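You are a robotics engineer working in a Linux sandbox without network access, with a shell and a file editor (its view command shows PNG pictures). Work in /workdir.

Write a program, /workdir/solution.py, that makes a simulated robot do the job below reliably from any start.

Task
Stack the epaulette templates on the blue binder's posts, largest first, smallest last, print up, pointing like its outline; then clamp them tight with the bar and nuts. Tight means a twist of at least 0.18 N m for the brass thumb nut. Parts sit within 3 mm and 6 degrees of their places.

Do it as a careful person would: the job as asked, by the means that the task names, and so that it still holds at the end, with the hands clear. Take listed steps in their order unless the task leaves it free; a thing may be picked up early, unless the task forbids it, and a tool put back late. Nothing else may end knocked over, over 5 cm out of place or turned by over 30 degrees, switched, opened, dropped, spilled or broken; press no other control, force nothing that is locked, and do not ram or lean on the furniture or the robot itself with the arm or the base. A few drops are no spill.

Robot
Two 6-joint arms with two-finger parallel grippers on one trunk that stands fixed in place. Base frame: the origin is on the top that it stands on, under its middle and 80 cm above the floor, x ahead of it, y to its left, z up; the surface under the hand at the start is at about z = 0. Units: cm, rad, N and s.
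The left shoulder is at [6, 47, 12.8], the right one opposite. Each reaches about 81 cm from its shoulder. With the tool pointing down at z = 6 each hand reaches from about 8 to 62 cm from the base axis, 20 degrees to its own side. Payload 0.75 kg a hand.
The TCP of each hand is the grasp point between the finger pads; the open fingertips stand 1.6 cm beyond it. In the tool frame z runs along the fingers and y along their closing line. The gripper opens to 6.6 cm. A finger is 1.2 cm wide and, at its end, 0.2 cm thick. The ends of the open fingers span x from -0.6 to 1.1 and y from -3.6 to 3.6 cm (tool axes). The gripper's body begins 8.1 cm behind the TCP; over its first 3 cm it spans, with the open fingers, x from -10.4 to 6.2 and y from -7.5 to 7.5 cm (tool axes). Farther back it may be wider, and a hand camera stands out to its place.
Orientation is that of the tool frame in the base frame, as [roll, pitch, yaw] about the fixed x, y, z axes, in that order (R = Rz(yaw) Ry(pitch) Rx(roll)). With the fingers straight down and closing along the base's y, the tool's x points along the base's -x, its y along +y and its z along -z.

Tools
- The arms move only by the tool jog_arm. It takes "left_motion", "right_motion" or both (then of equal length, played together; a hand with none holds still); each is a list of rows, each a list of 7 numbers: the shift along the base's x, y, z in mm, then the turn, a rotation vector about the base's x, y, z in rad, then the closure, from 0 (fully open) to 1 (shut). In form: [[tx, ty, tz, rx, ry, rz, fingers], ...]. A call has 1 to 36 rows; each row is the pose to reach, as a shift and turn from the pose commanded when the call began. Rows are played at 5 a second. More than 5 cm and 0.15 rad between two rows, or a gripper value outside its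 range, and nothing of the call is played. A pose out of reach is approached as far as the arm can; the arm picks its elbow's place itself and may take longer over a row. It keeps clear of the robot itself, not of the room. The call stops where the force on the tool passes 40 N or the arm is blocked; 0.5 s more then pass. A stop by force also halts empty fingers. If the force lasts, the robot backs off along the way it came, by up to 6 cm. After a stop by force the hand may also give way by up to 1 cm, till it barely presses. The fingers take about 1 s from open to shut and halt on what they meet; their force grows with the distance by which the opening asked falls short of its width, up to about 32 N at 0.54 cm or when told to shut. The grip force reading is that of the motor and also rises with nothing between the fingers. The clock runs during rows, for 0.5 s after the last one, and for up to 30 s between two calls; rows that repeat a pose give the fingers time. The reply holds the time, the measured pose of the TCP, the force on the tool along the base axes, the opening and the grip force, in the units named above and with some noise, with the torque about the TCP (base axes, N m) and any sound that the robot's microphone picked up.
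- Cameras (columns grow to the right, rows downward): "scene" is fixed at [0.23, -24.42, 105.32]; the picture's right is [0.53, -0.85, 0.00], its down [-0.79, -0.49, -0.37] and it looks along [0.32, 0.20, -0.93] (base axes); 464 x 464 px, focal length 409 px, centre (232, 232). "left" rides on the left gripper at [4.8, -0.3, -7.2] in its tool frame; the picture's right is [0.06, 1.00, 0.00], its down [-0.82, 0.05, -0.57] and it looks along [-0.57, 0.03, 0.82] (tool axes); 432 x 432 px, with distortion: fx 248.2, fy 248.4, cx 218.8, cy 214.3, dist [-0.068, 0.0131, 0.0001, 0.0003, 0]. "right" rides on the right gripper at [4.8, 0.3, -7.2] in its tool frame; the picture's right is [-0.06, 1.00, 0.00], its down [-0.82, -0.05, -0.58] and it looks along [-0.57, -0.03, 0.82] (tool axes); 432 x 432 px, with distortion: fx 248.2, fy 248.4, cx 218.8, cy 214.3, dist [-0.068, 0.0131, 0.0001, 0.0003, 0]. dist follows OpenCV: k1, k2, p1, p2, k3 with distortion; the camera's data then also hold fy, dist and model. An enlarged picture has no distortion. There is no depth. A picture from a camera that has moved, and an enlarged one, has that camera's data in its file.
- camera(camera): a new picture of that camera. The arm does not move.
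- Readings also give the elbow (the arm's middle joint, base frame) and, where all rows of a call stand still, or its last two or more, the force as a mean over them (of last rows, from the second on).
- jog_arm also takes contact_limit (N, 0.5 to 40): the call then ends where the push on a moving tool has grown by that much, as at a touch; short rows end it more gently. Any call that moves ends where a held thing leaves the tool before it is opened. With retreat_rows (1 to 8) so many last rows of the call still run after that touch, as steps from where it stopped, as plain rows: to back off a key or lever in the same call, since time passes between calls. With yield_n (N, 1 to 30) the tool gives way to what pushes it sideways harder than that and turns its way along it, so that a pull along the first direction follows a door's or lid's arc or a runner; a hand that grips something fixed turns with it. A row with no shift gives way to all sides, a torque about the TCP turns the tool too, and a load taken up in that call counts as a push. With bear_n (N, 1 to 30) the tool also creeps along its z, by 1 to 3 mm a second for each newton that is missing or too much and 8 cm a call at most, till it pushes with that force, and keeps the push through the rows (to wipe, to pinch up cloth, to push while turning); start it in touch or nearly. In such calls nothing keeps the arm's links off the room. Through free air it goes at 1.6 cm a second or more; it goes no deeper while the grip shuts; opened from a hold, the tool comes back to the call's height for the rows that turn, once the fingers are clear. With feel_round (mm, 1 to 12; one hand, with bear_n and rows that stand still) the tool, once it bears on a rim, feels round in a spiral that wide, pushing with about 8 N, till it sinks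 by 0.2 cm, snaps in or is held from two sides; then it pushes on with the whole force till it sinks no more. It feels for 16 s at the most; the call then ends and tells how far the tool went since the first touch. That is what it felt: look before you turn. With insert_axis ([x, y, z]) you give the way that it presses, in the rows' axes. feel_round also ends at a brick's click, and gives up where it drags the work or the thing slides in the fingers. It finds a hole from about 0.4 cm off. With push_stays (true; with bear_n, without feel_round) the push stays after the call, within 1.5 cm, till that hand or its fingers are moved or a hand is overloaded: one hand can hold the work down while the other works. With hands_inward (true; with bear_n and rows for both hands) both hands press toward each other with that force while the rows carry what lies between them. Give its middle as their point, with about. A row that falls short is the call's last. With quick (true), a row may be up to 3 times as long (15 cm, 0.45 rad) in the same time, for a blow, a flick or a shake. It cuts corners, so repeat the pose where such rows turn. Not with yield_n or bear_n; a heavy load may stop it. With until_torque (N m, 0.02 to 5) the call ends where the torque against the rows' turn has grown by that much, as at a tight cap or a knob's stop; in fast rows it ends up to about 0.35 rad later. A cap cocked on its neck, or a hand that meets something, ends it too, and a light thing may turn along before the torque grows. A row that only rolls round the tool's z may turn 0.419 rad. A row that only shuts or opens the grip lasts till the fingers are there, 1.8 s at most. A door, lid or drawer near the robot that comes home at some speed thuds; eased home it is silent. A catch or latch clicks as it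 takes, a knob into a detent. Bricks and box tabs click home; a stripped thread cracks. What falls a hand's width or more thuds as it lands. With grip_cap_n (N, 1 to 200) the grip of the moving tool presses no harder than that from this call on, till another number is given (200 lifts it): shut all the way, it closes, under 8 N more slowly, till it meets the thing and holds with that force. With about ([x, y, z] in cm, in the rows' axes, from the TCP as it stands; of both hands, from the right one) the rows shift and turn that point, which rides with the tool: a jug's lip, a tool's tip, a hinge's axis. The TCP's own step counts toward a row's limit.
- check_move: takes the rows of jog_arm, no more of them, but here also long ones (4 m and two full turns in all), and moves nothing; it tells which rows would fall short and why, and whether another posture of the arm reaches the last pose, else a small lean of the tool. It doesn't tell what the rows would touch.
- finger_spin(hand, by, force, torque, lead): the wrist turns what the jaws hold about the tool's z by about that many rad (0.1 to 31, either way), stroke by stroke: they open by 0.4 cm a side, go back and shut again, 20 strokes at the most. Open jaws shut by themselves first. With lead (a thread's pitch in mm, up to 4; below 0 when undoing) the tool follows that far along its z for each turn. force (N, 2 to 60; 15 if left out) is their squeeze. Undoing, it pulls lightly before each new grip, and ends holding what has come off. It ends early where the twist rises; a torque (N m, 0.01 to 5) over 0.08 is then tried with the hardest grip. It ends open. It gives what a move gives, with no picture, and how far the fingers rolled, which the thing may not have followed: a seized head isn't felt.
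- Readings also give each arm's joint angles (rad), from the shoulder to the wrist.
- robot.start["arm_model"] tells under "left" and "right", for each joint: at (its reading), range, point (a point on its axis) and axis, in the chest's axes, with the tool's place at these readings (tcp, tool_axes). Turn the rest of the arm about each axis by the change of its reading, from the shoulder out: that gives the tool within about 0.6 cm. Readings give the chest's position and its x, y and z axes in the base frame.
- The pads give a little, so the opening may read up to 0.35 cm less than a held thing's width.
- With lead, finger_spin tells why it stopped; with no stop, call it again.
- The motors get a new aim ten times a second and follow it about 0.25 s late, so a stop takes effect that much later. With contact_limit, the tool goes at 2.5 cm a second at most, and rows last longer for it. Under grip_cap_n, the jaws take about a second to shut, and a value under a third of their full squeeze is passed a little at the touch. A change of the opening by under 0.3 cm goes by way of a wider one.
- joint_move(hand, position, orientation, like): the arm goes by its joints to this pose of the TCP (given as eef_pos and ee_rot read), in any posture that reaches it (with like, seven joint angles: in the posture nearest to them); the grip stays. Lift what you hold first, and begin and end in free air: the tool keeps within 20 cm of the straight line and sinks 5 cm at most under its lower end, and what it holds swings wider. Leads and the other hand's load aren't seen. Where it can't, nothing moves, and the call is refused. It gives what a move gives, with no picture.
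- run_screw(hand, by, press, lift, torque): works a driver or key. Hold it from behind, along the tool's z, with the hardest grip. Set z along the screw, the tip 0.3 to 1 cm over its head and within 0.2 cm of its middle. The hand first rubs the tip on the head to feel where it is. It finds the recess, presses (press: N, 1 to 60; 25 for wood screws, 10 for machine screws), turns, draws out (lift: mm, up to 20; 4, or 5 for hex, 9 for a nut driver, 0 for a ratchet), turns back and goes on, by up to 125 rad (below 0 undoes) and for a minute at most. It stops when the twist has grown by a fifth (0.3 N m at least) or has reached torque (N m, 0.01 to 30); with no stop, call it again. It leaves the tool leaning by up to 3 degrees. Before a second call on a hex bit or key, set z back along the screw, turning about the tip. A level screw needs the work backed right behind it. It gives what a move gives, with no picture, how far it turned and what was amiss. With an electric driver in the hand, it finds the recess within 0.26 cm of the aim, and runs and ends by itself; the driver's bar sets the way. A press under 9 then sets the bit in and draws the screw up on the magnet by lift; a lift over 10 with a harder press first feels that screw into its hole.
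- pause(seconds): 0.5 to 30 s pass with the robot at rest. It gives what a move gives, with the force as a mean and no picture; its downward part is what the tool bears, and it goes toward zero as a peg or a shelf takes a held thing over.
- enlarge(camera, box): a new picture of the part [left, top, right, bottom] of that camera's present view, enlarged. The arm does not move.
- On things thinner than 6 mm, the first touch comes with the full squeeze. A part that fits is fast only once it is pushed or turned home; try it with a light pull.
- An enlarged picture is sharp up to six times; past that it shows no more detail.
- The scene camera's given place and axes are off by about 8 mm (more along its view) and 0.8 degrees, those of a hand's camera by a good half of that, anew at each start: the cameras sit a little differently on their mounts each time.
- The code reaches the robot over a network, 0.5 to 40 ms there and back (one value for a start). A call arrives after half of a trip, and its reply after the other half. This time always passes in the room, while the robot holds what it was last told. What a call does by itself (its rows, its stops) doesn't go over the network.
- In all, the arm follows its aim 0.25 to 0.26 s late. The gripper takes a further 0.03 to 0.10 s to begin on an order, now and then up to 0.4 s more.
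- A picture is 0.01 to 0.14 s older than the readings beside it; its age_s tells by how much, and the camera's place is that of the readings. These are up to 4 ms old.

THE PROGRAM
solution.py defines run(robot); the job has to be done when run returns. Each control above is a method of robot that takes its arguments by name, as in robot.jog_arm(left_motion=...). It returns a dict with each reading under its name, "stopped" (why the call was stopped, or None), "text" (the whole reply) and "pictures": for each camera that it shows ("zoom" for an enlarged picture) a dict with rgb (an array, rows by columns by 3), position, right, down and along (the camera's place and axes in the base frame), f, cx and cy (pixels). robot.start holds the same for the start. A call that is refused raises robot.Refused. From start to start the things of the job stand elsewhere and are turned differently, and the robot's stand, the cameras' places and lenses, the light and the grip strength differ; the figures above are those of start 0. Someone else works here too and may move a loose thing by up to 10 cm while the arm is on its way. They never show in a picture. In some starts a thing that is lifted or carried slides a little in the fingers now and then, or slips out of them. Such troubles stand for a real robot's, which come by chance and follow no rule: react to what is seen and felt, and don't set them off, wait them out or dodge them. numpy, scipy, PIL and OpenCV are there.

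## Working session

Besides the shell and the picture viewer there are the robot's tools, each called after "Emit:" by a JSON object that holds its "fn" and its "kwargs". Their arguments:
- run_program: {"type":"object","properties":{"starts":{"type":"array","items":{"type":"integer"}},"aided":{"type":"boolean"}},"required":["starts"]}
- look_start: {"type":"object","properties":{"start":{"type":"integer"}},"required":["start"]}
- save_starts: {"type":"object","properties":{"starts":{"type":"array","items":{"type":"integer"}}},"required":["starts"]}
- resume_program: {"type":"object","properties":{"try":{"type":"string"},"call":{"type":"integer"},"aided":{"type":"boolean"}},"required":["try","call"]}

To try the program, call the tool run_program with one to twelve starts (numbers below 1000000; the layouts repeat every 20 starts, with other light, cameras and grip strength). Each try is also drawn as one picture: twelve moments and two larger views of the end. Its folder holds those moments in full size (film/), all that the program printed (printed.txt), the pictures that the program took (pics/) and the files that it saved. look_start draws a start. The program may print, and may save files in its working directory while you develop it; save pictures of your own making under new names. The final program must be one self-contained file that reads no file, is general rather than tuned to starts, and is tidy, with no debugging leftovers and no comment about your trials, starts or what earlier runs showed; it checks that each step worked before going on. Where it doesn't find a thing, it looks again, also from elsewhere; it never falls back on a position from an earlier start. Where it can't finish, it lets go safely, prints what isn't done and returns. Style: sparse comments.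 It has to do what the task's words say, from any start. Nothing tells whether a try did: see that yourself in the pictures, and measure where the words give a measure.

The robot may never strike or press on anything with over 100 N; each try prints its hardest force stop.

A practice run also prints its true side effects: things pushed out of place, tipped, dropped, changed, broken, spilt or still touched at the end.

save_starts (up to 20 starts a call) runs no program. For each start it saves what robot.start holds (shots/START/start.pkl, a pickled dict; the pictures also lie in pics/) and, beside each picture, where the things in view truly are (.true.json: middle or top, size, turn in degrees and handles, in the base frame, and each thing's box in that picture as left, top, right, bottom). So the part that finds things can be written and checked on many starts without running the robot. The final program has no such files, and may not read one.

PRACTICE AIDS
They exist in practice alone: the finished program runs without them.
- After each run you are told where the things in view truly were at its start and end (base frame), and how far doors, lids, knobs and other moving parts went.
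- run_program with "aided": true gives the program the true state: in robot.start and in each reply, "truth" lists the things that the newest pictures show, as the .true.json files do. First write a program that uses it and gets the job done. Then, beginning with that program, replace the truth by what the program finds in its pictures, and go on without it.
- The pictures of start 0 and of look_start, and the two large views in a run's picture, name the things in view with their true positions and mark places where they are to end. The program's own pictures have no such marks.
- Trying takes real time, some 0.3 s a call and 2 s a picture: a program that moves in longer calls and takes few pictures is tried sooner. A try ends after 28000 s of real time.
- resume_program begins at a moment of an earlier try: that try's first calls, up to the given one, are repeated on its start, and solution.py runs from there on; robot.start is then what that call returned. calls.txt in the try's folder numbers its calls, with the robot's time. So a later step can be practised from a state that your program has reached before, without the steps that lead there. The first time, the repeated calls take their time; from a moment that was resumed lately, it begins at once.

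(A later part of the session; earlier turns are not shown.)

```bash
cd /workdir && cat src/a_head.py src/b_shapes.py src/c_vision.py
```

```text
"""Stack the epaulette templates on the binder's posts and clamp them with the bar and nuts.

Lengths are in cm. A flat part's frame has its origin on the top face, midway between the holes,
with x toward the point and z up.
"""
from collections import Counter
from copy import copy
from functools import partial
from itertools import product

import cv2
import numpy as np
from scipy.ndimage import gaussian_filter1d, map_coordinates
from scipy.spatial.transform import Rotation

UP = np.array([0.0, 0.0, 1.0])
DOWN = np.diag([-1.0, 1.0, -1.0])

BOARD_Z, PAD_Z, PLATE_Z, POST_Z = 0.9, 1.7, 2.1, 6.9
SHOULDER_Z = 5.1  # Here the posts widen from thread to shaft.
HOLE_X = 3.0
SIZES = ["3XL", "2XL", "XL", "L", "M", "S"]
NUT_RADIUS, NUT_HEIGHT, NUT_BORE = 1.34, 1.4, 0.4
# Sideways shifts to try in turn where a part doesn't go on.
SEEKING = 0.15 * np.array([(0, 0), (0, 0), (0, 1), (0, -1), (1, 0), (-1, 0)])


class Trouble(Exception):
    """A step did not work."""


class Lost(Trouble):
    """A part was not found anywhere."""


def turn(v):
    return cv2.Rodrigues(np.asarray(v, float))[0]


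def rotvec(R):
    return Rotation.from_matrix(R).as_rotvec()


def norm(v):
    return float(np.linalg.norm(v))


class Pose:
    def __init__(self, p=(0, 0, 0), R=None):
        self.p = np.array(p, float)
        self.R = np.eye(3) if R is None else R

    def __matmul__(self, other):
        return Pose(self.R @ other.p + self.p, self.R @ other.R)

    def __call__(self, points):
        return np.asarray(points, float) @ self.R.T + self.p

    def inv(self):
        return Pose(-self.R.T @ self.p, self.R.T)

    def raised(self, dz):
        return Pose(self.p + dz * UP, self.R)

    def nudged(self, d):
        """Shifted by d[:3] and turned about its origin by d[3:], in the outer frame's axes."""
        return Pose(self.p + d[:3], turn(d[3:]) @ self.R)

    def minus(self, other):
        return np.r_[self.p - other.p, rotvec(self.R @ other.R.T)]

    @property
    def yaw(self):
        return float(np.arctan2(self.R[1, 0], self.R[0, 0]))

    @property
    def tilt(self):
        return float(np.arccos(np.clip(self.R[2, 2], -1, 1)))


def level(x, y, z, yaw=0.0):
    return Pose((x, y, z), turn(yaw * UP))


def pointing_down(yaw, lean=0.0):
    """Tool axes with the camera looking toward yaw; leaning brings the camera overhead."""
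    return turn(yaw * UP) @ turn((0, lean, 0)) @ DOWN


# ---------------------------------------------------------------- shapes

def polygon_edges(corners, least, step=0.25):
    points, normals = [], []
    for a, b in zip(corners, np.roll(corners, -1, 0)):
        length = norm(b - a)
        d = (b - a) / length
        for s in np.linspace(step, length - step, max(int(length / step) - 1, least)):
            points.append([*(a + s * d), 0])
            normals.append([d[1], -d[0], 0])
    return np.array(points), np.array(normals)


def circle_edges(x, radius, count, z=0.0):
    a = np.arange(count) * 2 * np.pi / count
    normals = np.c_[np.cos(a), np.sin(a), 0 * a]
    return radius * normals + (x, 0, z), normals


def pentagon(back, shoulder, tip, back_half, shoulder_half):
    return np.array([[back, -back_half], [shoulder, -shoulder_half], [tip, 0],
                     [shoulder, shoulder_half], [back, back_half]])


def rectangle(x, y):
    return np.array([[-x, -y], [x, -y], [x, y], [-x, y]])


def inset(corners, by):
    d = np.roll(corners, -1, 0) - corners
    inward = np.c_[-d[:, 1], d[:, 0]] / np.linalg.norm(d, axis=1)[:, None]
    before = np.roll(inward, 1, 0)
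    return corners + by * (inward + before) / (1 + (inward * before).sum(1))[:, None]


class Edges:
    """A model to fit to pictures. Edges fainter than this share of its strong ones don't count."""
    faint, line, shiny = 0.2, 0.0, False


class Shape(Edges):
    """Edge points of a flat face. The colour mix falls along the normals, or peaks on a line that wide."""

    def __init__(self, name, corners, mix, thickness=0.0, hole=0.0, line=0.0, shiny=False, least=0):
        self.name, self.corners, self.mix = name, corners, np.float32(mix)
        self.thickness, self.line, self.shiny = thickness, line, shiny
        self.points, self.normals = polygon_edges(corners, least)
        for x in (-HOLE_X, HOLE_X) if hole else ():
            points, normals = circle_edges(x, hole, 20)
            self.points, self.normals = np.r_[self.points, points], np.r_[self.normals, -normals]
        self.tangents = np.cross(UP, self.normals)
        self.width = float(np.interp(0, corners[:2, 0], -2 * corners[:2, 1]))
        self.mark = self

    def tone(self, view, pose):
        return view.rgb @ self.mix


class Nut(Edges):
    """The nut's face. It mirrors the light, so any change of colour counts as its edge."""
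    name, width, thickness, faint = "thumb nut", 2 * NUT_RADIUS, NUT_HEIGHT, 0.08

    def __init__(self):
        (rim, outward), (bore, inward) = circle_edges(0, NUT_RADIUS, 40), circle_edges(0, NUT_BORE, 24)
        self.points, self.normals = np.r_[rim, bore], np.r_[outward, -inward]
        self.tangents = np.cross(UP, self.normals)
        self.face = np.r_[circle_edges(0, 0.75, 16)[0], circle_edges(0, 1.0, 16)[0]]

    def tone(self, view, pose):
        return 70 * np.log(view.rgb + 25)


def template_shape(k):
    half, side = 6.9 - 0.3 * k, 2.75 - 0.15 * k
    corners = pentagon(-half, half - 1.8, half, side, side - 0.3)
    shape = Shape(f"template {SIZES[k]}", corners, (0, 1, 0), 0.4, 0.45)
    shape.mark = Shape("printed border", inset(corners, 0.305), (-0.6, -0.6, 0), line=0.04, least=28)
    return shape


PLATE = Shape("binder", rectangle(8, 4), (-1, 0, 1))
OUTLINE = Shape("binder outline", pentagon(-7.31, 5.47, 7.25, 3.22, 2.91), (1, 0, 0), line=0.22)
TEMPLATES = [template_shape(k) for k in range(len(SIZES))]
BAR = Shape("clamp bar", rectangle(4.66, 1.275), (-0.5, 0, 1), 0.8, 0.48, shiny=True)
BAR.mark = Shape("bar over the templates", rectangle(4.65, 1.27), (-0.8, 0, 1), 0.8, 0.48, shiny=True)
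NUT = Nut()

TIP_X, TIP_HALF, TIP_Z = 0.33, 0.5, 1.645


def finger_contour(width, side):
    """Corners of a finger as the hand's camera sees it, in the tool frame."""
    corners = np.array([[1.36, 1.31, -1], [0.825, 0.165, TIP_Z], [0.825, 0, TIP_Z],
                        [-0.17, 0, TIP_Z], [-1.09, 0.25, -1]])
    return (corners + (0, width / 2, 0)) * (1, side, 1)


class Fingers(Edges):
    def __init__(self, width):
        points, normals, tangents = [], [], []
        for side in (-1, 1):
            c = finger_contour(width, side)
            for a, b, inward, spots in ((c[0], c[1], (-1, 0, 0), np.linspace(0, 0.9, 12)),
                                        (c[2], c[3], (0, side, 0), np.linspace(0.25, 0.75, 6)),
                                        (c[3], c[4], (0, side, 0), np.linspace(0.1, 1, 12))):
                points += [a + s * (b - a) for s in spots]
                normals += [inward] * len(spots)
                tangents += [(b - a) / norm(b - a)] * len(spots)
        self.points, self.normals, self.tangents = np.array(points), np.array(normals, float), np.array(tangents)

    def tone(self, view, pose):
        return view.rgb.mean(2)


# ---------------------------------------------------------------- pictures

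class Fit:
    def __init__(self, pose, covariance, support, seen):
        self.pose, self.covariance = pose, covariance
        self.support, self.seen = support, seen

    def good(self, support=0.7, seen=0.5):
        return bool(self.support >= support and self.seen >= seen)


class View:
    """A picture with the pose of its camera."""

    def __init__(self, picture, pose=None):
        self.rgb = np.asarray(picture["rgb"], np.float32)
        if pose is None:
            axes = np.array([picture["right"], picture["down"], picture["along"]], float).T
            pose = Pose(picture["position"], Rotation.from_matrix(axes).as_matrix())
        self.pose = pose
        self.focal = np.array([picture["f"], picture.get("fy") or picture["f"]], float)
        self.centre = np.array([picture["cx"], picture["cy"]]) - 0.5
        self.dist = picture["dist"] if picture.get("dist") is not None else np.zeros(5)
        self.clear = np.zeros(self.rgb.shape[:2], np.uint8)
        self.clear[3:-3, 3:-3] = 1

    def within(self, frame):
        """The same picture, with places reckoned in another frame."""
        view = copy(self)
        view.pose = frame.inv() @ self.pose
        return view

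    def project(self, points):
        c = (np.asarray(points, float) - self.pose.p) @ self.pose.R
        xy = np.clip(c[..., :2] / np.maximum(c[..., 2:], 0.1), -2, 2)
        x, y = xy[..., 0], xy[..., 1]
        k1, k2, p1, p2, k3 = self.dist
        r = x * x + y * y
        g = 1 + r * (k1 + r * (k2 + r * k3))
        bent = np.stack([x * g + 2 * p1 * x * y + p2 * (r + 2 * x * x),
                         y * g + p1 * (r + 2 * y * y) + 2 * p2 * x * y], -1)
        return bent * self.focal + self.centre

    def slid_to(self, point, z):
        """The point at height z that the camera sees in the same direction."""
        sight = point - self.pose.p
        return point + sight * (z - point[2]) / sight[2]

    def hide(self, points):
        cv2.fillConvexPoly(self.clear, cv2.convexHull(np.round(self.project(points)).astype(np.int32)), 0)

    def hide_fingers(self, tool, width):
        for side in (-1, 1):
            c = finger_contour(width - 0.2, side)
            self.hide(tool(np.r_[c + (0.1, 0, 0), [c[1] + 2.5 * (c[0] - c[1]), c[3] + 4.2 * (c[4] - c[3]),
                                                   (0, 9 * side, -4)]]))

    def shows(self, uv):
        return map_coordinates(self.clear, [uv[..., 1], uv[..., 0]], order=0) > 0

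    def colours(self, points):
        uv = self.project(points)
        uv = uv[self.shows(uv)].astype(np.float32)
        return cv2.remap(self.rgb, uv[None], None, cv2.INTER_LINEAR)[0] if len(uv) else np.zeros((1, 3), np.float32)

    def flatten(self, low, high, z, scale):
        """The plane at height z as a picture (columns along x, rows along y), and where it is in view."""
        x, y = np.meshgrid(np.arange(low[0], high[0], 1 / scale), np.arange(low[1], high[1], 1 / scale))
        uv = self.project(np.dstack([x, y, 0 * x + z])).astype(np.float32)
        shrink = self.focal[0] / norm(self.pose.p - (x.mean(), y.mean(), z)) / scale
        rgb = cv2.GaussianBlur(self.rgb, (0, 0), 0.4 * shrink) if shrink > 1.3 else self.rgb
        return (cv2.remap(rgb, uv[..., 0], uv[..., 1], cv2.INTER_LINEAR, borderMode=cv2.BORDER_REPLICATE),
                cv2.remap(self.clear, uv[..., 0], uv[..., 1], cv2.INTER_NEAREST).astype(np.float32))

    def match(self, shape, centre, reach, heights, yaws, scale=10, count=1):
        """The best (score, pose) pairs for the shape lying level within reach of centre."""
        size = int(np.linalg.norm(shape.points, axis=1).max() * scale) + 2
        low = np.asarray(centre[:2]) - reach - size / scale
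        high = np.asarray(centre[:2]) + reach + (size + 1) / scale
        best, choice, choices = -1.0, 0, []
        for z in heights:
            rgb, clear = self.flatten(low, high, z, scale)
            grey, floor = rgb @ shape.mix, 2 + 0.03 * cv2.blur(rgb.mean(2), (9, 9))
            if shape.line:
                ridge = cv2.GaussianBlur(grey, (0, 0), 1.2) - cv2.GaussianBlur(grey, (0, 0), 3)
                fields = [clear * ridge / (np.abs(ridge) + floor)]
            else:
                grey = cv2.GaussianBlur(grey, (0, 0), 0.9)
                fields = [-cv2.Sobel(grey, cv2.CV_32F, a, 1 - a, scale=0.25) for a in (1, 0)]
                gain = clear / (np.hypot(*fields) + 2 * floor)
                fields = [f * gain for f in fields]
            for yaw in yaws:
                R = turn(yaw * UP)
                col, row = np.round((shape.points @ R.T)[:, :2] * scale + size).astype(int).T
                score = 0
                for field, weights in zip(fields, [1.0] if shape.line else (shape.normals @ R.T).T):
                    kernel = np.zeros((2 * size + 1, 2 * size + 1), np.float32)
                    np.add.at(kernel, (row, col), weights / len(row))
                    score = score + cv2.matchTemplate(field, kernel, cv2.TM_CCORR)
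                choice, best = np.where(score > best, len(choices), choice), np.maximum(score, best)
                choices.append((z, yaw))
        found = []
        for _ in range(count):
            _, top, _, spot = cv2.minMaxLoc(best)
            found.append((top, level(*(low + (np.array(spot) + size) / scale), *choices[choice[spot[::-1]]])))
            cv2.circle(best, spot, int(2.4 * scale), -1.0, -1)
        return found

    def edges(self, grey, points, normals, tangents, reach, line):
        """For each model point the nearby image edge: its place, its normal and its contrast."""
        uv = self.project(points)
        along = self.project(points + 0.01 * tangents) - uv
        along /= np.linalg.norm(along, axis=1)[:, None] + 1e-12
        across = np.c_[along[:, 1], -along[:, 0]]
        stretch = 100 * (across * (self.project(points + 0.01 * normals) - uv)).sum(1)
        across *= np.sign(stretch)[:, None]
        s = np.arange(-reach - 6, reach + 6.01, 0.25)
        spots = uv[:, None, None] + s[:, None, None] * across[:, None, None] \
            + np.arange(-1, 2)[:, None] * along[:, None, None]
        profiles = np.array([map_coordinates(layer, [spots[..., 1], spots[..., 0]], order=1, mode="nearest").mean(2)
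                             for layer in np.atleast_3d(grey).transpose(2, 0, 1)])
        profile = profiles[0]
        if len(profiles) > 1:
            response = np.linalg.norm(gaussian_filter1d(profiles, 3, order=1), axis=0) * 10
        elif line:
            sigma = max(3.5, 2 * line * np.median(np.abs(stretch)))
            smooth, side = gaussian_filter1d(profile, sigma), int(2.6 * sigma)
            ridge = smooth - np.maximum(np.roll(smooth, side, 1), np.roll(smooth, -side, 1))
            response = 2 * np.minimum(-gaussian_filter1d(profile, sigma, order=2) * sigma ** 2, ridge)
        else:
            response = -gaussian_filter1d(profile, 3, order=1) * 10
        before, here, after = response[:, 23:-25], response[:, 24:-24], response[:, 25:-23]
        s = s[24:-24]
        rank = here * (here >= before) * (here > after) / (1 + (s / reach) ** 2)
        i = np.arange(len(uv)), rank.argmax(1)
        offset = s[i[1]] + 0.125 * (before[i] - after[i]) / np.minimum(before[i] - 2 * here[i] + after[i], -1e-6)
        found = rank[i] > 0
        return uv + (offset * found)[:, None] * across, across, here[i] * found

    def fit(self, shape, guess, slack=(0.5, 0.05), reaches=(6, 4, 2.5, 2)):
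        """Pose of the shape from its edges; slack is how far the guess may be off along and about its axes."""
        grey, axes = shape.tone(self, guess), np.kron(np.eye(2), guess.R)
        prior = axes @ np.diag(np.repeat(slack, 6 // len(slack)) ** -2.0) @ axes.T
        pose, usable = guess, np.ones(len(shape.points), bool)
        if shape.shiny:
            sight = guess.inv()(self.pose.p) - shape.points
            usable = (sight * shape.normals).sum(1) < 0.04 * sight[:, 2]
        for reach in reaches:
            shown = self.shows(self.project(pose(shape.points))) & usable
            if shown.sum() < 12:
                return Fit(guess, np.linalg.inv(prior), 0.0, 0.0)
            points = shape.points[shown]
            target, across, contrast = self.edges(grey, pose(points), shape.normals[shown] @ pose.R.T,
                                                  shape.tangents[shown] @ pose.R.T, reach, shape.line)
            sharp = contrast > max(5.0, shape.faint * np.percentile(contrast, 75))

            def misses(at):
                return ((self.project(at(points)) - target) * across).sum(1)

            for spread in np.geomspace(reach / 2, max(reach / 7, 0.3), 5):
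                miss = misses(pose)
                jacobian = np.array([misses(pose.nudged(d)) - miss for d in 1e-4 * np.eye(6)]).T / 1e-4
                weight = sharp / (1 + (miss / spread) ** 2) ** 2 / max(spread, 0.5) ** 2
                information = jacobian.T @ (weight[:, None] * jacobian) + prior
                pull = jacobian.T @ (weight * miss) + prior @ pose.minus(guess)
                pose = pose.nudged(-np.linalg.solve(information, pull))
        support = np.mean(sharp & (np.abs(misses(pose)) < 0.4 * reaches[-1]))
        return Fit(pose, np.linalg.inv(information), float(support), shown.sum() / usable.sum())

    def best_fit(self, shape, guesses, slack, reaches=(7, 4, 2.5, 2), enough=0.93):
        best = None
        for guess in guesses:
            fit = self.fit(shape, guess, slack, reaches)
            if best is None or fit.support * (fit.seen > 0.4) > best.support * (best.seen > 0.4) + 0.02:
                best = fit
            if best.good(enough):
                break
        return best



class Label:
    """The large print between a template's holes, as one view showed it."""
    HALF, SCALE = np.array([2.2, 1.2]), 16

    def __init__(self, view, pose):
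        self.ink = self.sample(view, pose, 0)

    def sample(self, view, pose, margin):
        rgb, clear = view.within(pose).flatten(-self.HALF - margin, self.HALF + margin, 0, self.SCALE)
        light = np.log(cv2.GaussianBlur(rgb.mean(2), (0, 0), 0.8) + 10)
        paper = cv2.GaussianBlur(light * clear, (0, 0), 4) / (cv2.GaussianBlur(clear, (0, 0), 4) + 1e-4)
        return (light - paper) * clear

    def find(self, view, pose, margin):
        """How well the print is seen on a face within margin of the pose, and that face's pose."""
        scores = cv2.matchTemplate(self.sample(view, pose, margin), self.ink, cv2.TM_CCORR_NORMED)
        _, likeness, _, spot = cv2.minMaxLoc(scores)
        return likeness, pose @ Pose((*(np.array(spot) / self.SCALE - margin), 0))
```

```bash
cd /workdir && cat src/d_arm.py src/e_find.py
```

```text
# ---------------------------------------------------------------- arms

JOINTS = [0, 1, 3, 4, 5, 6]
MAX_SPAN = 58.0
MAX_SAG = 0.05
# How far friction lets each joint trail its command, and how uncertain a small step of it is.
PLAY = np.array([0.004, 0.012, 0.006, 0.003, 0.0025, 0.004])
JERK = np.array([0.0012, 0.003, 0.003, 0.002, 0.002, 0.002])
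# Spread of an arm's unknown errors: joint zeros, sag, base pose, camera mount.
ERROR_SPREAD = np.r_[np.radians([0.9, 0.4, 0.4, 2.5, 1.6, 3.2]), [0.003] * 4,
                     [0.35] * 3, [0.004] * 3, [0.4] * 3, [0.007] * 3]


class Arm:
    """One arm: its kinematics with calibrated errors, and moves that allow for joint friction."""

    def __init__(self, robot, side):
        self.robot, self.side, self.sign = robot, side, 1 if side == "left" else -1
        start, model = robot.start, robot.start["arm_model"][side]
        chest = Pose(start["chest position"], np.array(start["chest axes"], float).T)
        self.zero, self.range = np.array(model["at"])[JOINTS], np.array(model["range"])[JOINTS]
        self.pivots = chest(np.array(model["point"])[JOINTS])
        self.axes = np.array(model["axis"])[JOINTS] @ chest.R.T
        self.axes /= np.linalg.norm(self.axes, axis=1)[:, None]
        self.home = chest @ Pose(model["tcp"], Rotation.from_matrix(np.array(model["tool_axes"]).T).as_matrix())
        self.roll_sign = np.sign(self.axes[5] @ self.home.R[:, 2])
        self.wrist = self.home.inv()(self.pivots[4])
        self.error = np.zeros(len(ERROR_SPREAD))
        self.play, self.lag = PLAY.copy(), np.zeros(6)
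        self.closure = 0.0
        self.read(start)
        self.given_mount = self.chain(self.q)[0].inv() @ View(start["pictures"][side]).pose
        self.command, self.sag, self.adrift = self.q.copy(), np.zeros(6), True

    def anchor(self):
        """Gives the command afresh. After a stop it is known only roughly, and a roll would wobble."""
        pose, angles = self.chain(self.command)[0], np.array(self.reply[self.side + "_joint angles"])
        angles[JOINTS] = self.command
        self.call("joint_move", hand=self.side, position=pose.p.tolist(), like=angles.tolist(),
                  orientation=Rotation.from_matrix(pose.R).as_euler("xyz").tolist())
        self.lag, self.adrift = np.clip(self.command - self.q - self.sag, -self.play, self.play), False

    def call(self, control, **arguments):
        try:
            self.read(getattr(self.robot, control)(**arguments))
        except self.robot.Refused as refusal:
            raise Trouble(f"a move of the {self.side} arm was refused: {refusal}") from None
        return self.reply["stopped"] or ("short of its aim" if "out of reach" in self.reply["text"] else None)

    def chain(self, q):
        """Tool pose and Jacobian of the ideal arm."""
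        link, axes, pivots = Pose(), [], []
        for axis, pivot, angle in zip(self.axes, self.pivots, q - self.zero):
            axes.append(link.R @ axis)
            pivots.append(link(pivot))
            R = turn(axis * angle)
            link = link @ Pose(pivot - R @ pivot, R)
        tool = link @ self.home
        return tool, np.r_[np.cross(axes, tool.p - np.array(pivots)).T, np.array(axes).T]

    def true_chain(self, q, error=None):
        error = self.error if error is None else error
        q = q + error[:6]
        q[1:5] += error[6:10] * self.chain(q)[1][2, 1:5] / 30
        tool, jacobian = self.chain(q)
        return Pose(self.pivots[1]).nudged(error[10:16]) @ Pose(-self.pivots[1]) @ tool, jacobian

    def mount(self, error=None):
        return self.given_mount.nudged((self.error if error is None else error)[16:])

    @property
    def tool(self):
        return self.true_chain(self.q)[0]

    @property
    def spin(self):
        """How far the tool is rolled about its z from looking away from the shoulder."""
        return self.q[5] * self.roll_sign

    @property
    def twist(self):
        """The torque that opposes a positive roll."""
        return -self.torque @ self.tool.R[:, 2]

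    def facing(self, point, spin, lean=0.0):
        out = point - self.pivots[1]
        return pointing_down(np.arctan2(out[1], out[0]) - spin, lean)

    def solve(self, pose, q, chain=None):
        for _ in range(40):
            tool, jacobian = (chain or self.true_chain)(q)
            miss = pose.minus(tool)
            if np.abs(miss).max() < 2e-5:
                return q
            step = np.linalg.lstsq(jacobian, miss, rcond=1e-5)[0]
            q = q + step * min(1, 0.5 / np.abs(step[:5]).max())
        return None

    def span(self, pose):
        return norm(pose(self.wrist) - self.pivots[1])

    def posture(self, pose, margin=0.06):
        """Elbow-up joint angles for this tool pose, or None where it is out of reach."""
        if self.span(pose) > MAX_SPAN + 1.5:
            return None
        out = pose(self.wrist) - self.pivots[1]
        q = np.array([np.arctan2(out[1], out[0]) * self.axes[0, 2], 0.2, 1.4, 0, 1.5, 0])
        tool, jacobian = self.true_chain(q)
        q[5] = rotvec(pose.R @ tool.R.T) @ jacobian[3:, 5]
        q = self.solve(pose, q)
        if q is None:
            return None
        q[5] = (q[5] + np.pi) % (2 * np.pi) - np.pi
        return q if np.all((q > self.range[:, 0] + margin) & (q < self.range[:, 1] - margin)) else None

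    def reaches(self, *poses):
        return all(self.span(pose) < MAX_SPAN and self.posture(pose, 0.15) is not None for pose in poses)

    def above(self, pose, height):
        """The pose lifted to that height, and drawn toward the shoulder as far as the reach asks."""
        pose = pose.raised(max(height - pose.p[2], 0))
        out = pose(self.wrist) - self.pivots[1]
        excess = norm(out[:2]) - np.sqrt((MAX_SPAN + 1) ** 2 - out[2] ** 2)
        return Pose(pose.p - max(excess, 0) * out * (1, 1, 0) / norm(out[:2]), pose.R)

    def read(self, reply):
        side = self.side
        tool = Pose(reply[side + "_eef_pos"], Rotation.from_euler("xyz", reply[side + "_ee_rot"]).as_matrix())
        angles = np.array(reply[side + "_joint angles"])[JOINTS]
        q = self.solve(tool, angles, self.chain)
        self.q = angles if q is None else q
        self.force, self.torque = np.array(reply[side + "_force"]), np.array(reply[side + "_torque"])
        self.width, self.reply = reply[side + "_width"], reply

    def motion(self, rows):
        return {self.side + "_motion": [[*(10 * row[:3]).tolist(), *row[3:].tolist(), self.closure] for row in rows]}

    def play_rows(self, rows, command, **options):
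        stopped = self.call("jog_arm", **self.motion(rows), **options)
        self.command = self.q + self.sag if stopped else command
        self.adrift |= bool(stopped)
        return stopped

    def clears_body(self, pose):
        """Whether the robot lets the hand come down to the pose, with some room to spare."""
        inward = (self.pivots[1] - pose.p) * (1, 1, 0)
        high = self.posture(self.above(pose, POST_Z + 4))
        low = self.posture(Pose(pose.p + 0.6 * (inward / norm(inward) - UP), pose.R))
        if high is None or low is None:
            return False
        origin = self.chain(self.command)[0]
        rows = [self.chain(q + self.sag)[0].minus(origin) for q in (*np.linspace(self.q, high, 13)[1:], low)]
        for before, row in zip(rows, rows[1:]):
            if norm((row - before)[3:]) > np.pi:
                row[3:] *= 1 - 2 * np.pi / norm(row[3:])  # The same turn, counted on past half a circle.
        try:
            return "robot's body" not in self.robot.check_move(**self.motion(rows))["text"]
        except self.robot.Refused:
            return True

    def follow(self, path, rest=0, pressing=False, **options):
        """Plays joint angles. Each joint's command leads it by its friction lag, on the side it moves to."""
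        start, lag, last, rows = self.q, self.lag.copy(), self.q.copy(), [np.zeros(6)]
        origin = self.chain(self.command)[0]
        for done, q in enumerate(path):
            if len(rows) > 28 or norm(rows[-1][3:]) > 2.6:
                return self.follow(path[:done], **options) or self.follow(path[done:], rest, pressing, **options)
            moves = np.abs(q - last) > 0.0007
            lag[moves] = (np.sign(q - last) * self.play)[moves]
            last[moves] = q[moves]
            row = self.chain(last + lag + self.sag)[0].minus(origin)
            pieces = int(max(norm((row - rows[-1])[:3]) / 4.8, norm((row - rows[-1])[3:]) / 0.145)) + 1
            rows += list(np.linspace(rows[-1], row, pieces + 1)[1:])
        rows = [0.6 * rows[1], rows[1]] if len(rows) == 2 and rest > 1 else rows[1:]
        stopped = self.play_rows(rows + rows[-1:] * rest, last + lag + self.sag, **options)
        if stopped or pressing:
            self.lag = np.zeros(6) if stopped else lag
            return stopped
        short = np.where(np.abs(last - start) < 0.05, last - self.q, 0)
        if rest > 1 and np.abs(last - start).max() < 0.05 and norm(self.force) < 8:
            learnt = self.play + 0.12 * np.sign(lag) * short * (lag * self.lag < 0)
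            self.play = np.clip(learnt, 0.5 * PLAY, 1.8 * PLAY)
        self.lag = np.clip(lag + short, -self.play, self.play)
        self.sag = np.clip(self.command - self.q - self.lag, -MAX_SAG, MAX_SAG)
        return None

    def relax(self):
        """Takes the friction lag out of the command, so that the joints don't creep."""
        self.lag = np.zeros(6)
        self.follow([self.q])

    def roll(self, angle, step=0.4, rest=0, **options):
        """Turns the tool about its own z, which takes the last joint alone."""
        origin, count = self.chain(self.command)[0], int(abs(angle) / step) + 1
        rows = list(np.outer(np.arange(1, count + 1) / count, np.r_[0, 0, 0, origin.R[:, 2] * angle]))
        command = self.command + np.r_[np.zeros(5), angle * self.roll_sign]
        command = self.solve(origin @ level(0, 0, 0, angle), command, self.chain)
        stopped = self.play_rows(rows + rows[-1:] * rest, command, **options)
        self.lag = np.clip(self.command - self.q - self.sag, -self.play, self.play)
        return stopped

    def line(self, pose, step=3.0):
        """Joint path that takes the tool straight to the pose."""
        goal = self.posture(pose)
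        if goal is None:
            raise Trouble(f"the {self.side} hand cannot reach {np.round(pose.p, 1)}")
        here, path = self.tool, []
        d = pose.minus(here)
        turns = [self.chain(q)[0] for q in np.linspace(self.q, goal, 5)]
        swing = sum(norm(b.minus(a)[3:]) for a, b in zip(turns, turns[1:]))
        count = int(max(norm(d[:3]) / step, swing / 0.1)) + 1
        for s in np.arange(1, count + 1) / count:
            q = self.q + s * (goal - self.q)
            straight = self.solve(Pose(here.p + s * d[:3], self.true_chain(q)[0].R), q)
            path.append(q if straight is None else straight)
        return path

    def move(self, pose, step=3.0, rest=0, **options):
        return self.follow(self.line(pose, step), rest, **options)

    def expect_no(self, stop):
        if stop:
            raise Trouble(f"the {self.side} arm was {stop}")

    def go(self, pose, **options):
        self.expect_no(self.move(pose, **options))

    def step(self, pose, point=(0, 0, 0), weights=(1, 1, 1, 4, 4, 4), within=0.0, pressing=False):
        """A small step toward the pose, by those joints that will bring the tool's point nearest."""
        tool, jacobian = self.true_chain(self.q)
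        arm = tool.R @ point
        jacobian = np.r_[jacobian[:3] + np.cross(jacobian[3:].T, arm).T, jacobian[3:]] * np.c_[list(weights)]
        miss = (pose @ Pose(point)).minus(tool @ Pose(point)) * weights
        best, change = norm(miss) ** 2, None
        if norm(miss) < within:
            return False
        for free in map(np.array, product((False, True), repeat=6)):
            dq = np.zeros(6)
            dq[free] = np.linalg.lstsq(jacobian[:, free], miss, rcond=1e-4)[0] if free.any() else 0
            doubt = free * JERK * np.where(dq * self.lag < 0, 1.5, 1) + 0.05 * np.abs(dq)
            cost = norm(jacobian @ dq - miss) ** 2 + norm(jacobian * doubt) ** 2
            if cost < best - 1e-9:
                best, change = cost, dq
        if change is None:
            return False
        if np.abs(change).max() > 0.06:
            self.go(pose, step=1.0, rest=2, pressing=pressing)
        else:
            self.expect_no(self.follow([self.q + change], 2, pressing))
        return True

    def wiggle(self, pose, shift):
        """Sweeps the tool to either side of the pose, which presses it on something."""
        poses = [Pose(pose.p + s * shift, pose.R) for s in (0.5, 1, 0.5, 0, -0.5, -1, -0.5, 0)]
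        self.expect_no(self.follow([self.solve(pose, self.q) for pose in poses], 2, pressing=True))

    def settle(self, pose, within, tries=4, **options):
        for _ in range(tries):
            if not self.step(pose, within=within, **options):
                break
            print("    trim", mm(self.tool.minus(pose)), self.force)  #DBG
            if norm(self.force) > 12:
                break

    def aim_width(self, width):
        """Sets the opening that the fingers take during the next move."""
        self.closure = float(np.clip(1 - width / 6.6, 0, 1))

    def grip(self, width, rest=1, **options):
        self.aim_width(width)
        return self.roll(0.0, rest=rest, **options)

    def look(self):
        picture = self.robot.camera(camera=self.side)["pictures"][self.side]
        tool = self.tool
        view = View(picture, tool @ self.mount())
        view.hide_fingers(tool, self.width)
        return view


class Calibration:
    """Least-squares estimate of both arms' errors and the binder's pose from pictures."""

    def __init__(self, arms, binder):
        self.arms, self.first = arms, binder
        self.offset, self.sightings = np.zeros(3), []

    def binder(self, offset=None):
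        x, y, yaw = self.offset if offset is None else offset
        return self.first.nudged(np.array([x, y, 0, 0, 0, yaw]))

    def loosen(self):
        """Lets the binder have moved since the sightings so far."""
        self.sightings = [(k, lambda error, _, miss=miss, then=self.offset: miss(error, then), whiten)
                          for k, miss, whiten in self.sightings]

    def add_binder(self, arm, view, fit):
        q, seen = arm.q.copy(), view.pose.inv() @ fit.pose

        def miss(error, offset):
            return (arm.true_chain(q, error)[0] @ arm.mount(error) @ seen).minus(self.binder(offset))

        self.add(arm, miss, fit.covariance + np.diag(np.repeat([0.025, 0.002], 3) ** 2))

    def add_fingers(self, arm, view, fit):
        seen, axes = view.pose.inv() @ fit.pose, np.kron(np.eye(2), fit.pose.R)

        def miss(error, offset):
            return (arm.mount(error) @ seen).minus(Pose())

        self.add(arm, miss, axes.T @ fit.covariance @ axes + np.diag(np.repeat([0.03, 0.01], 3) ** 2))

    def add(self, arm, miss, covariance):
        self.sightings.append((self.arms.index(arm), miss, np.linalg.inv(np.linalg.cholesky(covariance))))
        n = len(ERROR_SPREAD)
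        prior = np.diag(np.r_[2.0, 2.0, 0.2, ERROR_SPREAD, ERROR_SPREAD] ** -2.0)
        x = np.concatenate([self.offset] + [a.error for a in self.arms])
        for _ in range(3 if len(self.sightings) < 16 else 1):
            information, pull = prior.copy(), prior @ x
            for k, misses, whiten in self.sightings:
                own = np.r_[0:3, 3 + k * n:3 + (k + 1) * n]
                values = np.array([misses(y[3:], y[:3]) for y in x[own] + 1e-5 * np.eye(n + 4, n + 3, -1)]) @ whiten.T
                jacobian = (values[1:] - values[0]) / 1e-5
                weight = 1 / max(1.0, norm(values[0]) / 5) if misses is not miss else 1.0
                information[np.ix_(own, own)] += weight * jacobian @ jacobian.T
                pull[own] += weight * jacobian @ values[0]
            x = x - np.linalg.solve(information, pull)
        self.offset = x[:3]
        for k, a in enumerate(self.arms):
            a.error = x[3 + k * n:3 + (k + 1) * n]


# ---------------------------------------------------------------- finding things

TABLE_TILES = [(x, y) for x in (22, 50) for y in (6, 34, -22)]
TILE_REACH = 15.0
CLOSE_TILES = [(x, y) for y in (0, 18, -18, 34, -34) for x in (34, 18, 50)]
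ALL_ROUND = np.radians(np.arange(0, 360, 4))
NUT_HEIGHTS = (BOARD_Z + NUT_HEIGHT, NUT_HEIGHT)


def around(value, spread, count):
    return value + np.linspace(-spread, spread, count)


def identify_template(view, guess, slack):
    """Which template lies near the guess, and its fit."""
    fits = []
    for shape in TEMPLATES:
        pose = view.match(shape, guess.p, 1.2, [guess.p[2]], around(guess.yaw, 0.06, 5))[0][1]
        fits.append(view.fit(shape, pose, slack))
    k = int(np.argmax([fit.support for fit in fits]))
    return TEMPLATES[k], fits[k]


def spot_flat_parts(view, centre, reach, heights=(1.8,), slack=(0.3, 0.3, 0.3, 0.02, 0.02, 0.05)):
    """The (shape, fit) pairs of the templates and the bar that the view shows."""
    guesses = [hit for k in (1, 4) for hit in view.match(TEMPLATES[k], centre, reach, heights, ALL_ROUND, 5, 6)]
    found = []
    for score, pose in sorted(guesses, key=lambda hit: -hit[0]):
        if score > 0.36 and all(norm((pose.p - fit.pose.p)[:2]) > 3.2 for _, fit in found):
            shape, fit = identify_template(view, pose, slack)
            if fit.good(0.6):
                found.append((shape, fit))
    score, pose = view.match(BAR, centre, reach, np.add(heights, 0.4), ALL_ROUND[:45], 7)[0]
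    fit = view.fit(BAR, pose, slack)
    if score > 0.45 and fit.good(0.55):
        found.append((BAR, fit))
    return found


def fit_held(view, shape, pose, may_slide):
    """A flat part between the fingers, where it can have slid along its length and tipped."""
    tips = [Pose((0, 0, z), turn((0, pitch, 0))) for pitch in (0, -0.12, 0.12, -0.25, 0.25) for z in (0, -0.4, 0.4)]
    slides = [Pose((x, 0, 0)) for x in sorted(np.arange(-8, 9) * 0.4, key=abs)]
    for changes in (tips, slides, tips, slides) if may_slide else (tips,):
        fit = view.best_fit(shape.mark, [pose @ change for change in changes], (0.3, 0.08, 0.25, 0.02, 0.1, 0.015),
                            enough=0.88)
        if fit.good(0.88):
            break
        x, _, z, _, pitch, _ = (pose.inv() @ fit.pose).minus(Pose())
        pose = pose @ Pose((x, 0, z), turn((0, pitch, 0)))
    return fit


def dark_spots(view, centre, reach, z, count):
    """Places on the plane z where something the size of the nut's bore is darker than all round it."""
    scale, low = 8, np.asarray(centre[:2]) - reach - 1
    rgb, clear = view.flatten(low, low + 2 * reach + 2, z, scale)
    light = np.log(cv2.GaussianBlur(rgb.mean(2), (0, 0), 1.0) + 15)
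    ring = cv2.circle(np.zeros((13, 13), np.uint8), (6, 6), 6, 1)
    depth = (cv2.erode(light, ring) - light) * cv2.erode(clear, ring) * (cv2.blur(rgb[..., 0], (13, 13)) > 45)
    for _ in range(count):
        _, top, _, spot = cv2.minMaxLoc(depth)
        if top > 0.15:
            yield np.r_[low + np.array(spot) / scale, z]
        cv2.circle(depth, spot, scale, 0.0, -1)


def fit_nut(view, guesses, slack=(0.4, 0.4, 0.4, 0.003, 0.003, 0.01)):
    pixels = view.focal[0] / norm(guesses[0].p - view.pose.p)
    return view.best_fit(NUT, guesses, slack, np.maximum(pixels * np.array([0.3, 0.2, 0.15, 0.14]), 2), 0.78)


def identify_nut(view, bore, heights):
    """The fit of a nut whose bore is seen at this point: level at one of the heights, or else tilted."""
    sight, points = bore - view.pose.p, [view.slid_to(bore, z) for z in heights]
    fit = max((fit_nut(view, [Pose(p)], (0.3, 0.3, 0.02, 0.003, 0.003, 0.01)) for p in points),
              key=lambda fit: fit.support)
    if fit.support < 0.7:
        guesses = [Pose(points[0], turn(tilt * axis)) for tilt in (0.35, 0.8, 1.2) for axis in circle_edges(0, 1, 8)[0]]
        tilted = fit_nut(view, [g for g in guesses if g.R[:, 2] @ sight < -0.35 * norm(sight)], (0.4, 0.2))
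        if tilted.support > fit.support + 0.15:
            return tilted
    return fit


def is_brass(colours):
    red, green, blue = np.median(colours, 0)
    return blue < 0.8 * min(red, green) or min(red, green, blue) > 190


def is_nut(view, fit):
    """A fair fit does where the face is evenly shaded."""
    points = fit.pose(NUT.face)
    if not (fit.good(0.55, 0.6) and is_brass(view.colours(points))):
        return False
    light = np.log(view.colours(points).mean(1) + 15)
    plane = np.c_[NUT.face[:, :2], np.ones(len(points))][view.shows(view.project(points))]
    return fit.support > 0.7 or np.abs(plane @ np.linalg.lstsq(plane, light, rcond=None)[0] - light).mean() < 0.03


def spot_nuts(view, centre, reach, heights=NUT_HEIGHTS):
    bores = [bore for bore in dark_spots(view, centre, reach, np.mean(heights), 6)
             if is_brass(view.colours(NUT.face + bore))]
    return [(NUT, fit) for fit in (identify_nut(view, bore, heights) for bore in bores) if is_nut(view, fit)]


def merge(sightings):
    """The point that best agrees with (camera, point) pairs, each surer across its sight than along it."""
    sights = [(point - camera) / norm(point - camera) for camera, point in sightings]
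    weights = [np.eye(3) - 0.97 * np.outer(sight, sight) for sight in sights]
    return np.linalg.solve(sum(weights), sum(w @ point for w, (_, point) in zip(weights, sightings)))


def roughness(view, points):
    """How much edge the picture shows at these points; a bare surface shows little."""
    light = np.log(cv2.GaussianBlur(view.rgb, (0, 0), 1.5) + 40)
    slope = np.hypot(cv2.Sobel(light, -1, 1, 0), cv2.Sobel(light, -1, 0, 1)).mean(2) / 8
    uv = view.project(points)
    return np.where(view.shows(uv), map_coordinates(slope, [uv[..., 1], uv[..., 0]], order=1), 0.01)


class SceneCamera:
    def __init__(self, robot):
        self.robot = robot
        self.shift = np.zeros(3)
        self.whole = View(robot.start["pictures"]["scene"])

    def look(self):
        self.whole = View(self.robot.camera(camera="scene")["pictures"]["scene"])
        return self.whole

    def enlarge(self, centre, reach):
        """Enlarged view of a square of the table, or None where that is out of the picture."""
        uv = self.whole.project(np.c_[rectangle(reach, reach) + centre[:2], np.ones(4)] - self.shift)
        rows, columns = self.whole.clear.shape
        low, high = np.maximum(uv.min(0), 0), np.minimum(uv.max(0), (columns, rows))
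        if np.any(high - low < 24):
            return None
        reply = self.robot.enlarge(camera="scene", box=[int(v) for v in (*low, *high)])
        view = View(reply["pictures"]["zoom"])
        view.pose = Pose(view.pose.p + self.shift, view.pose.R)
        return view
```

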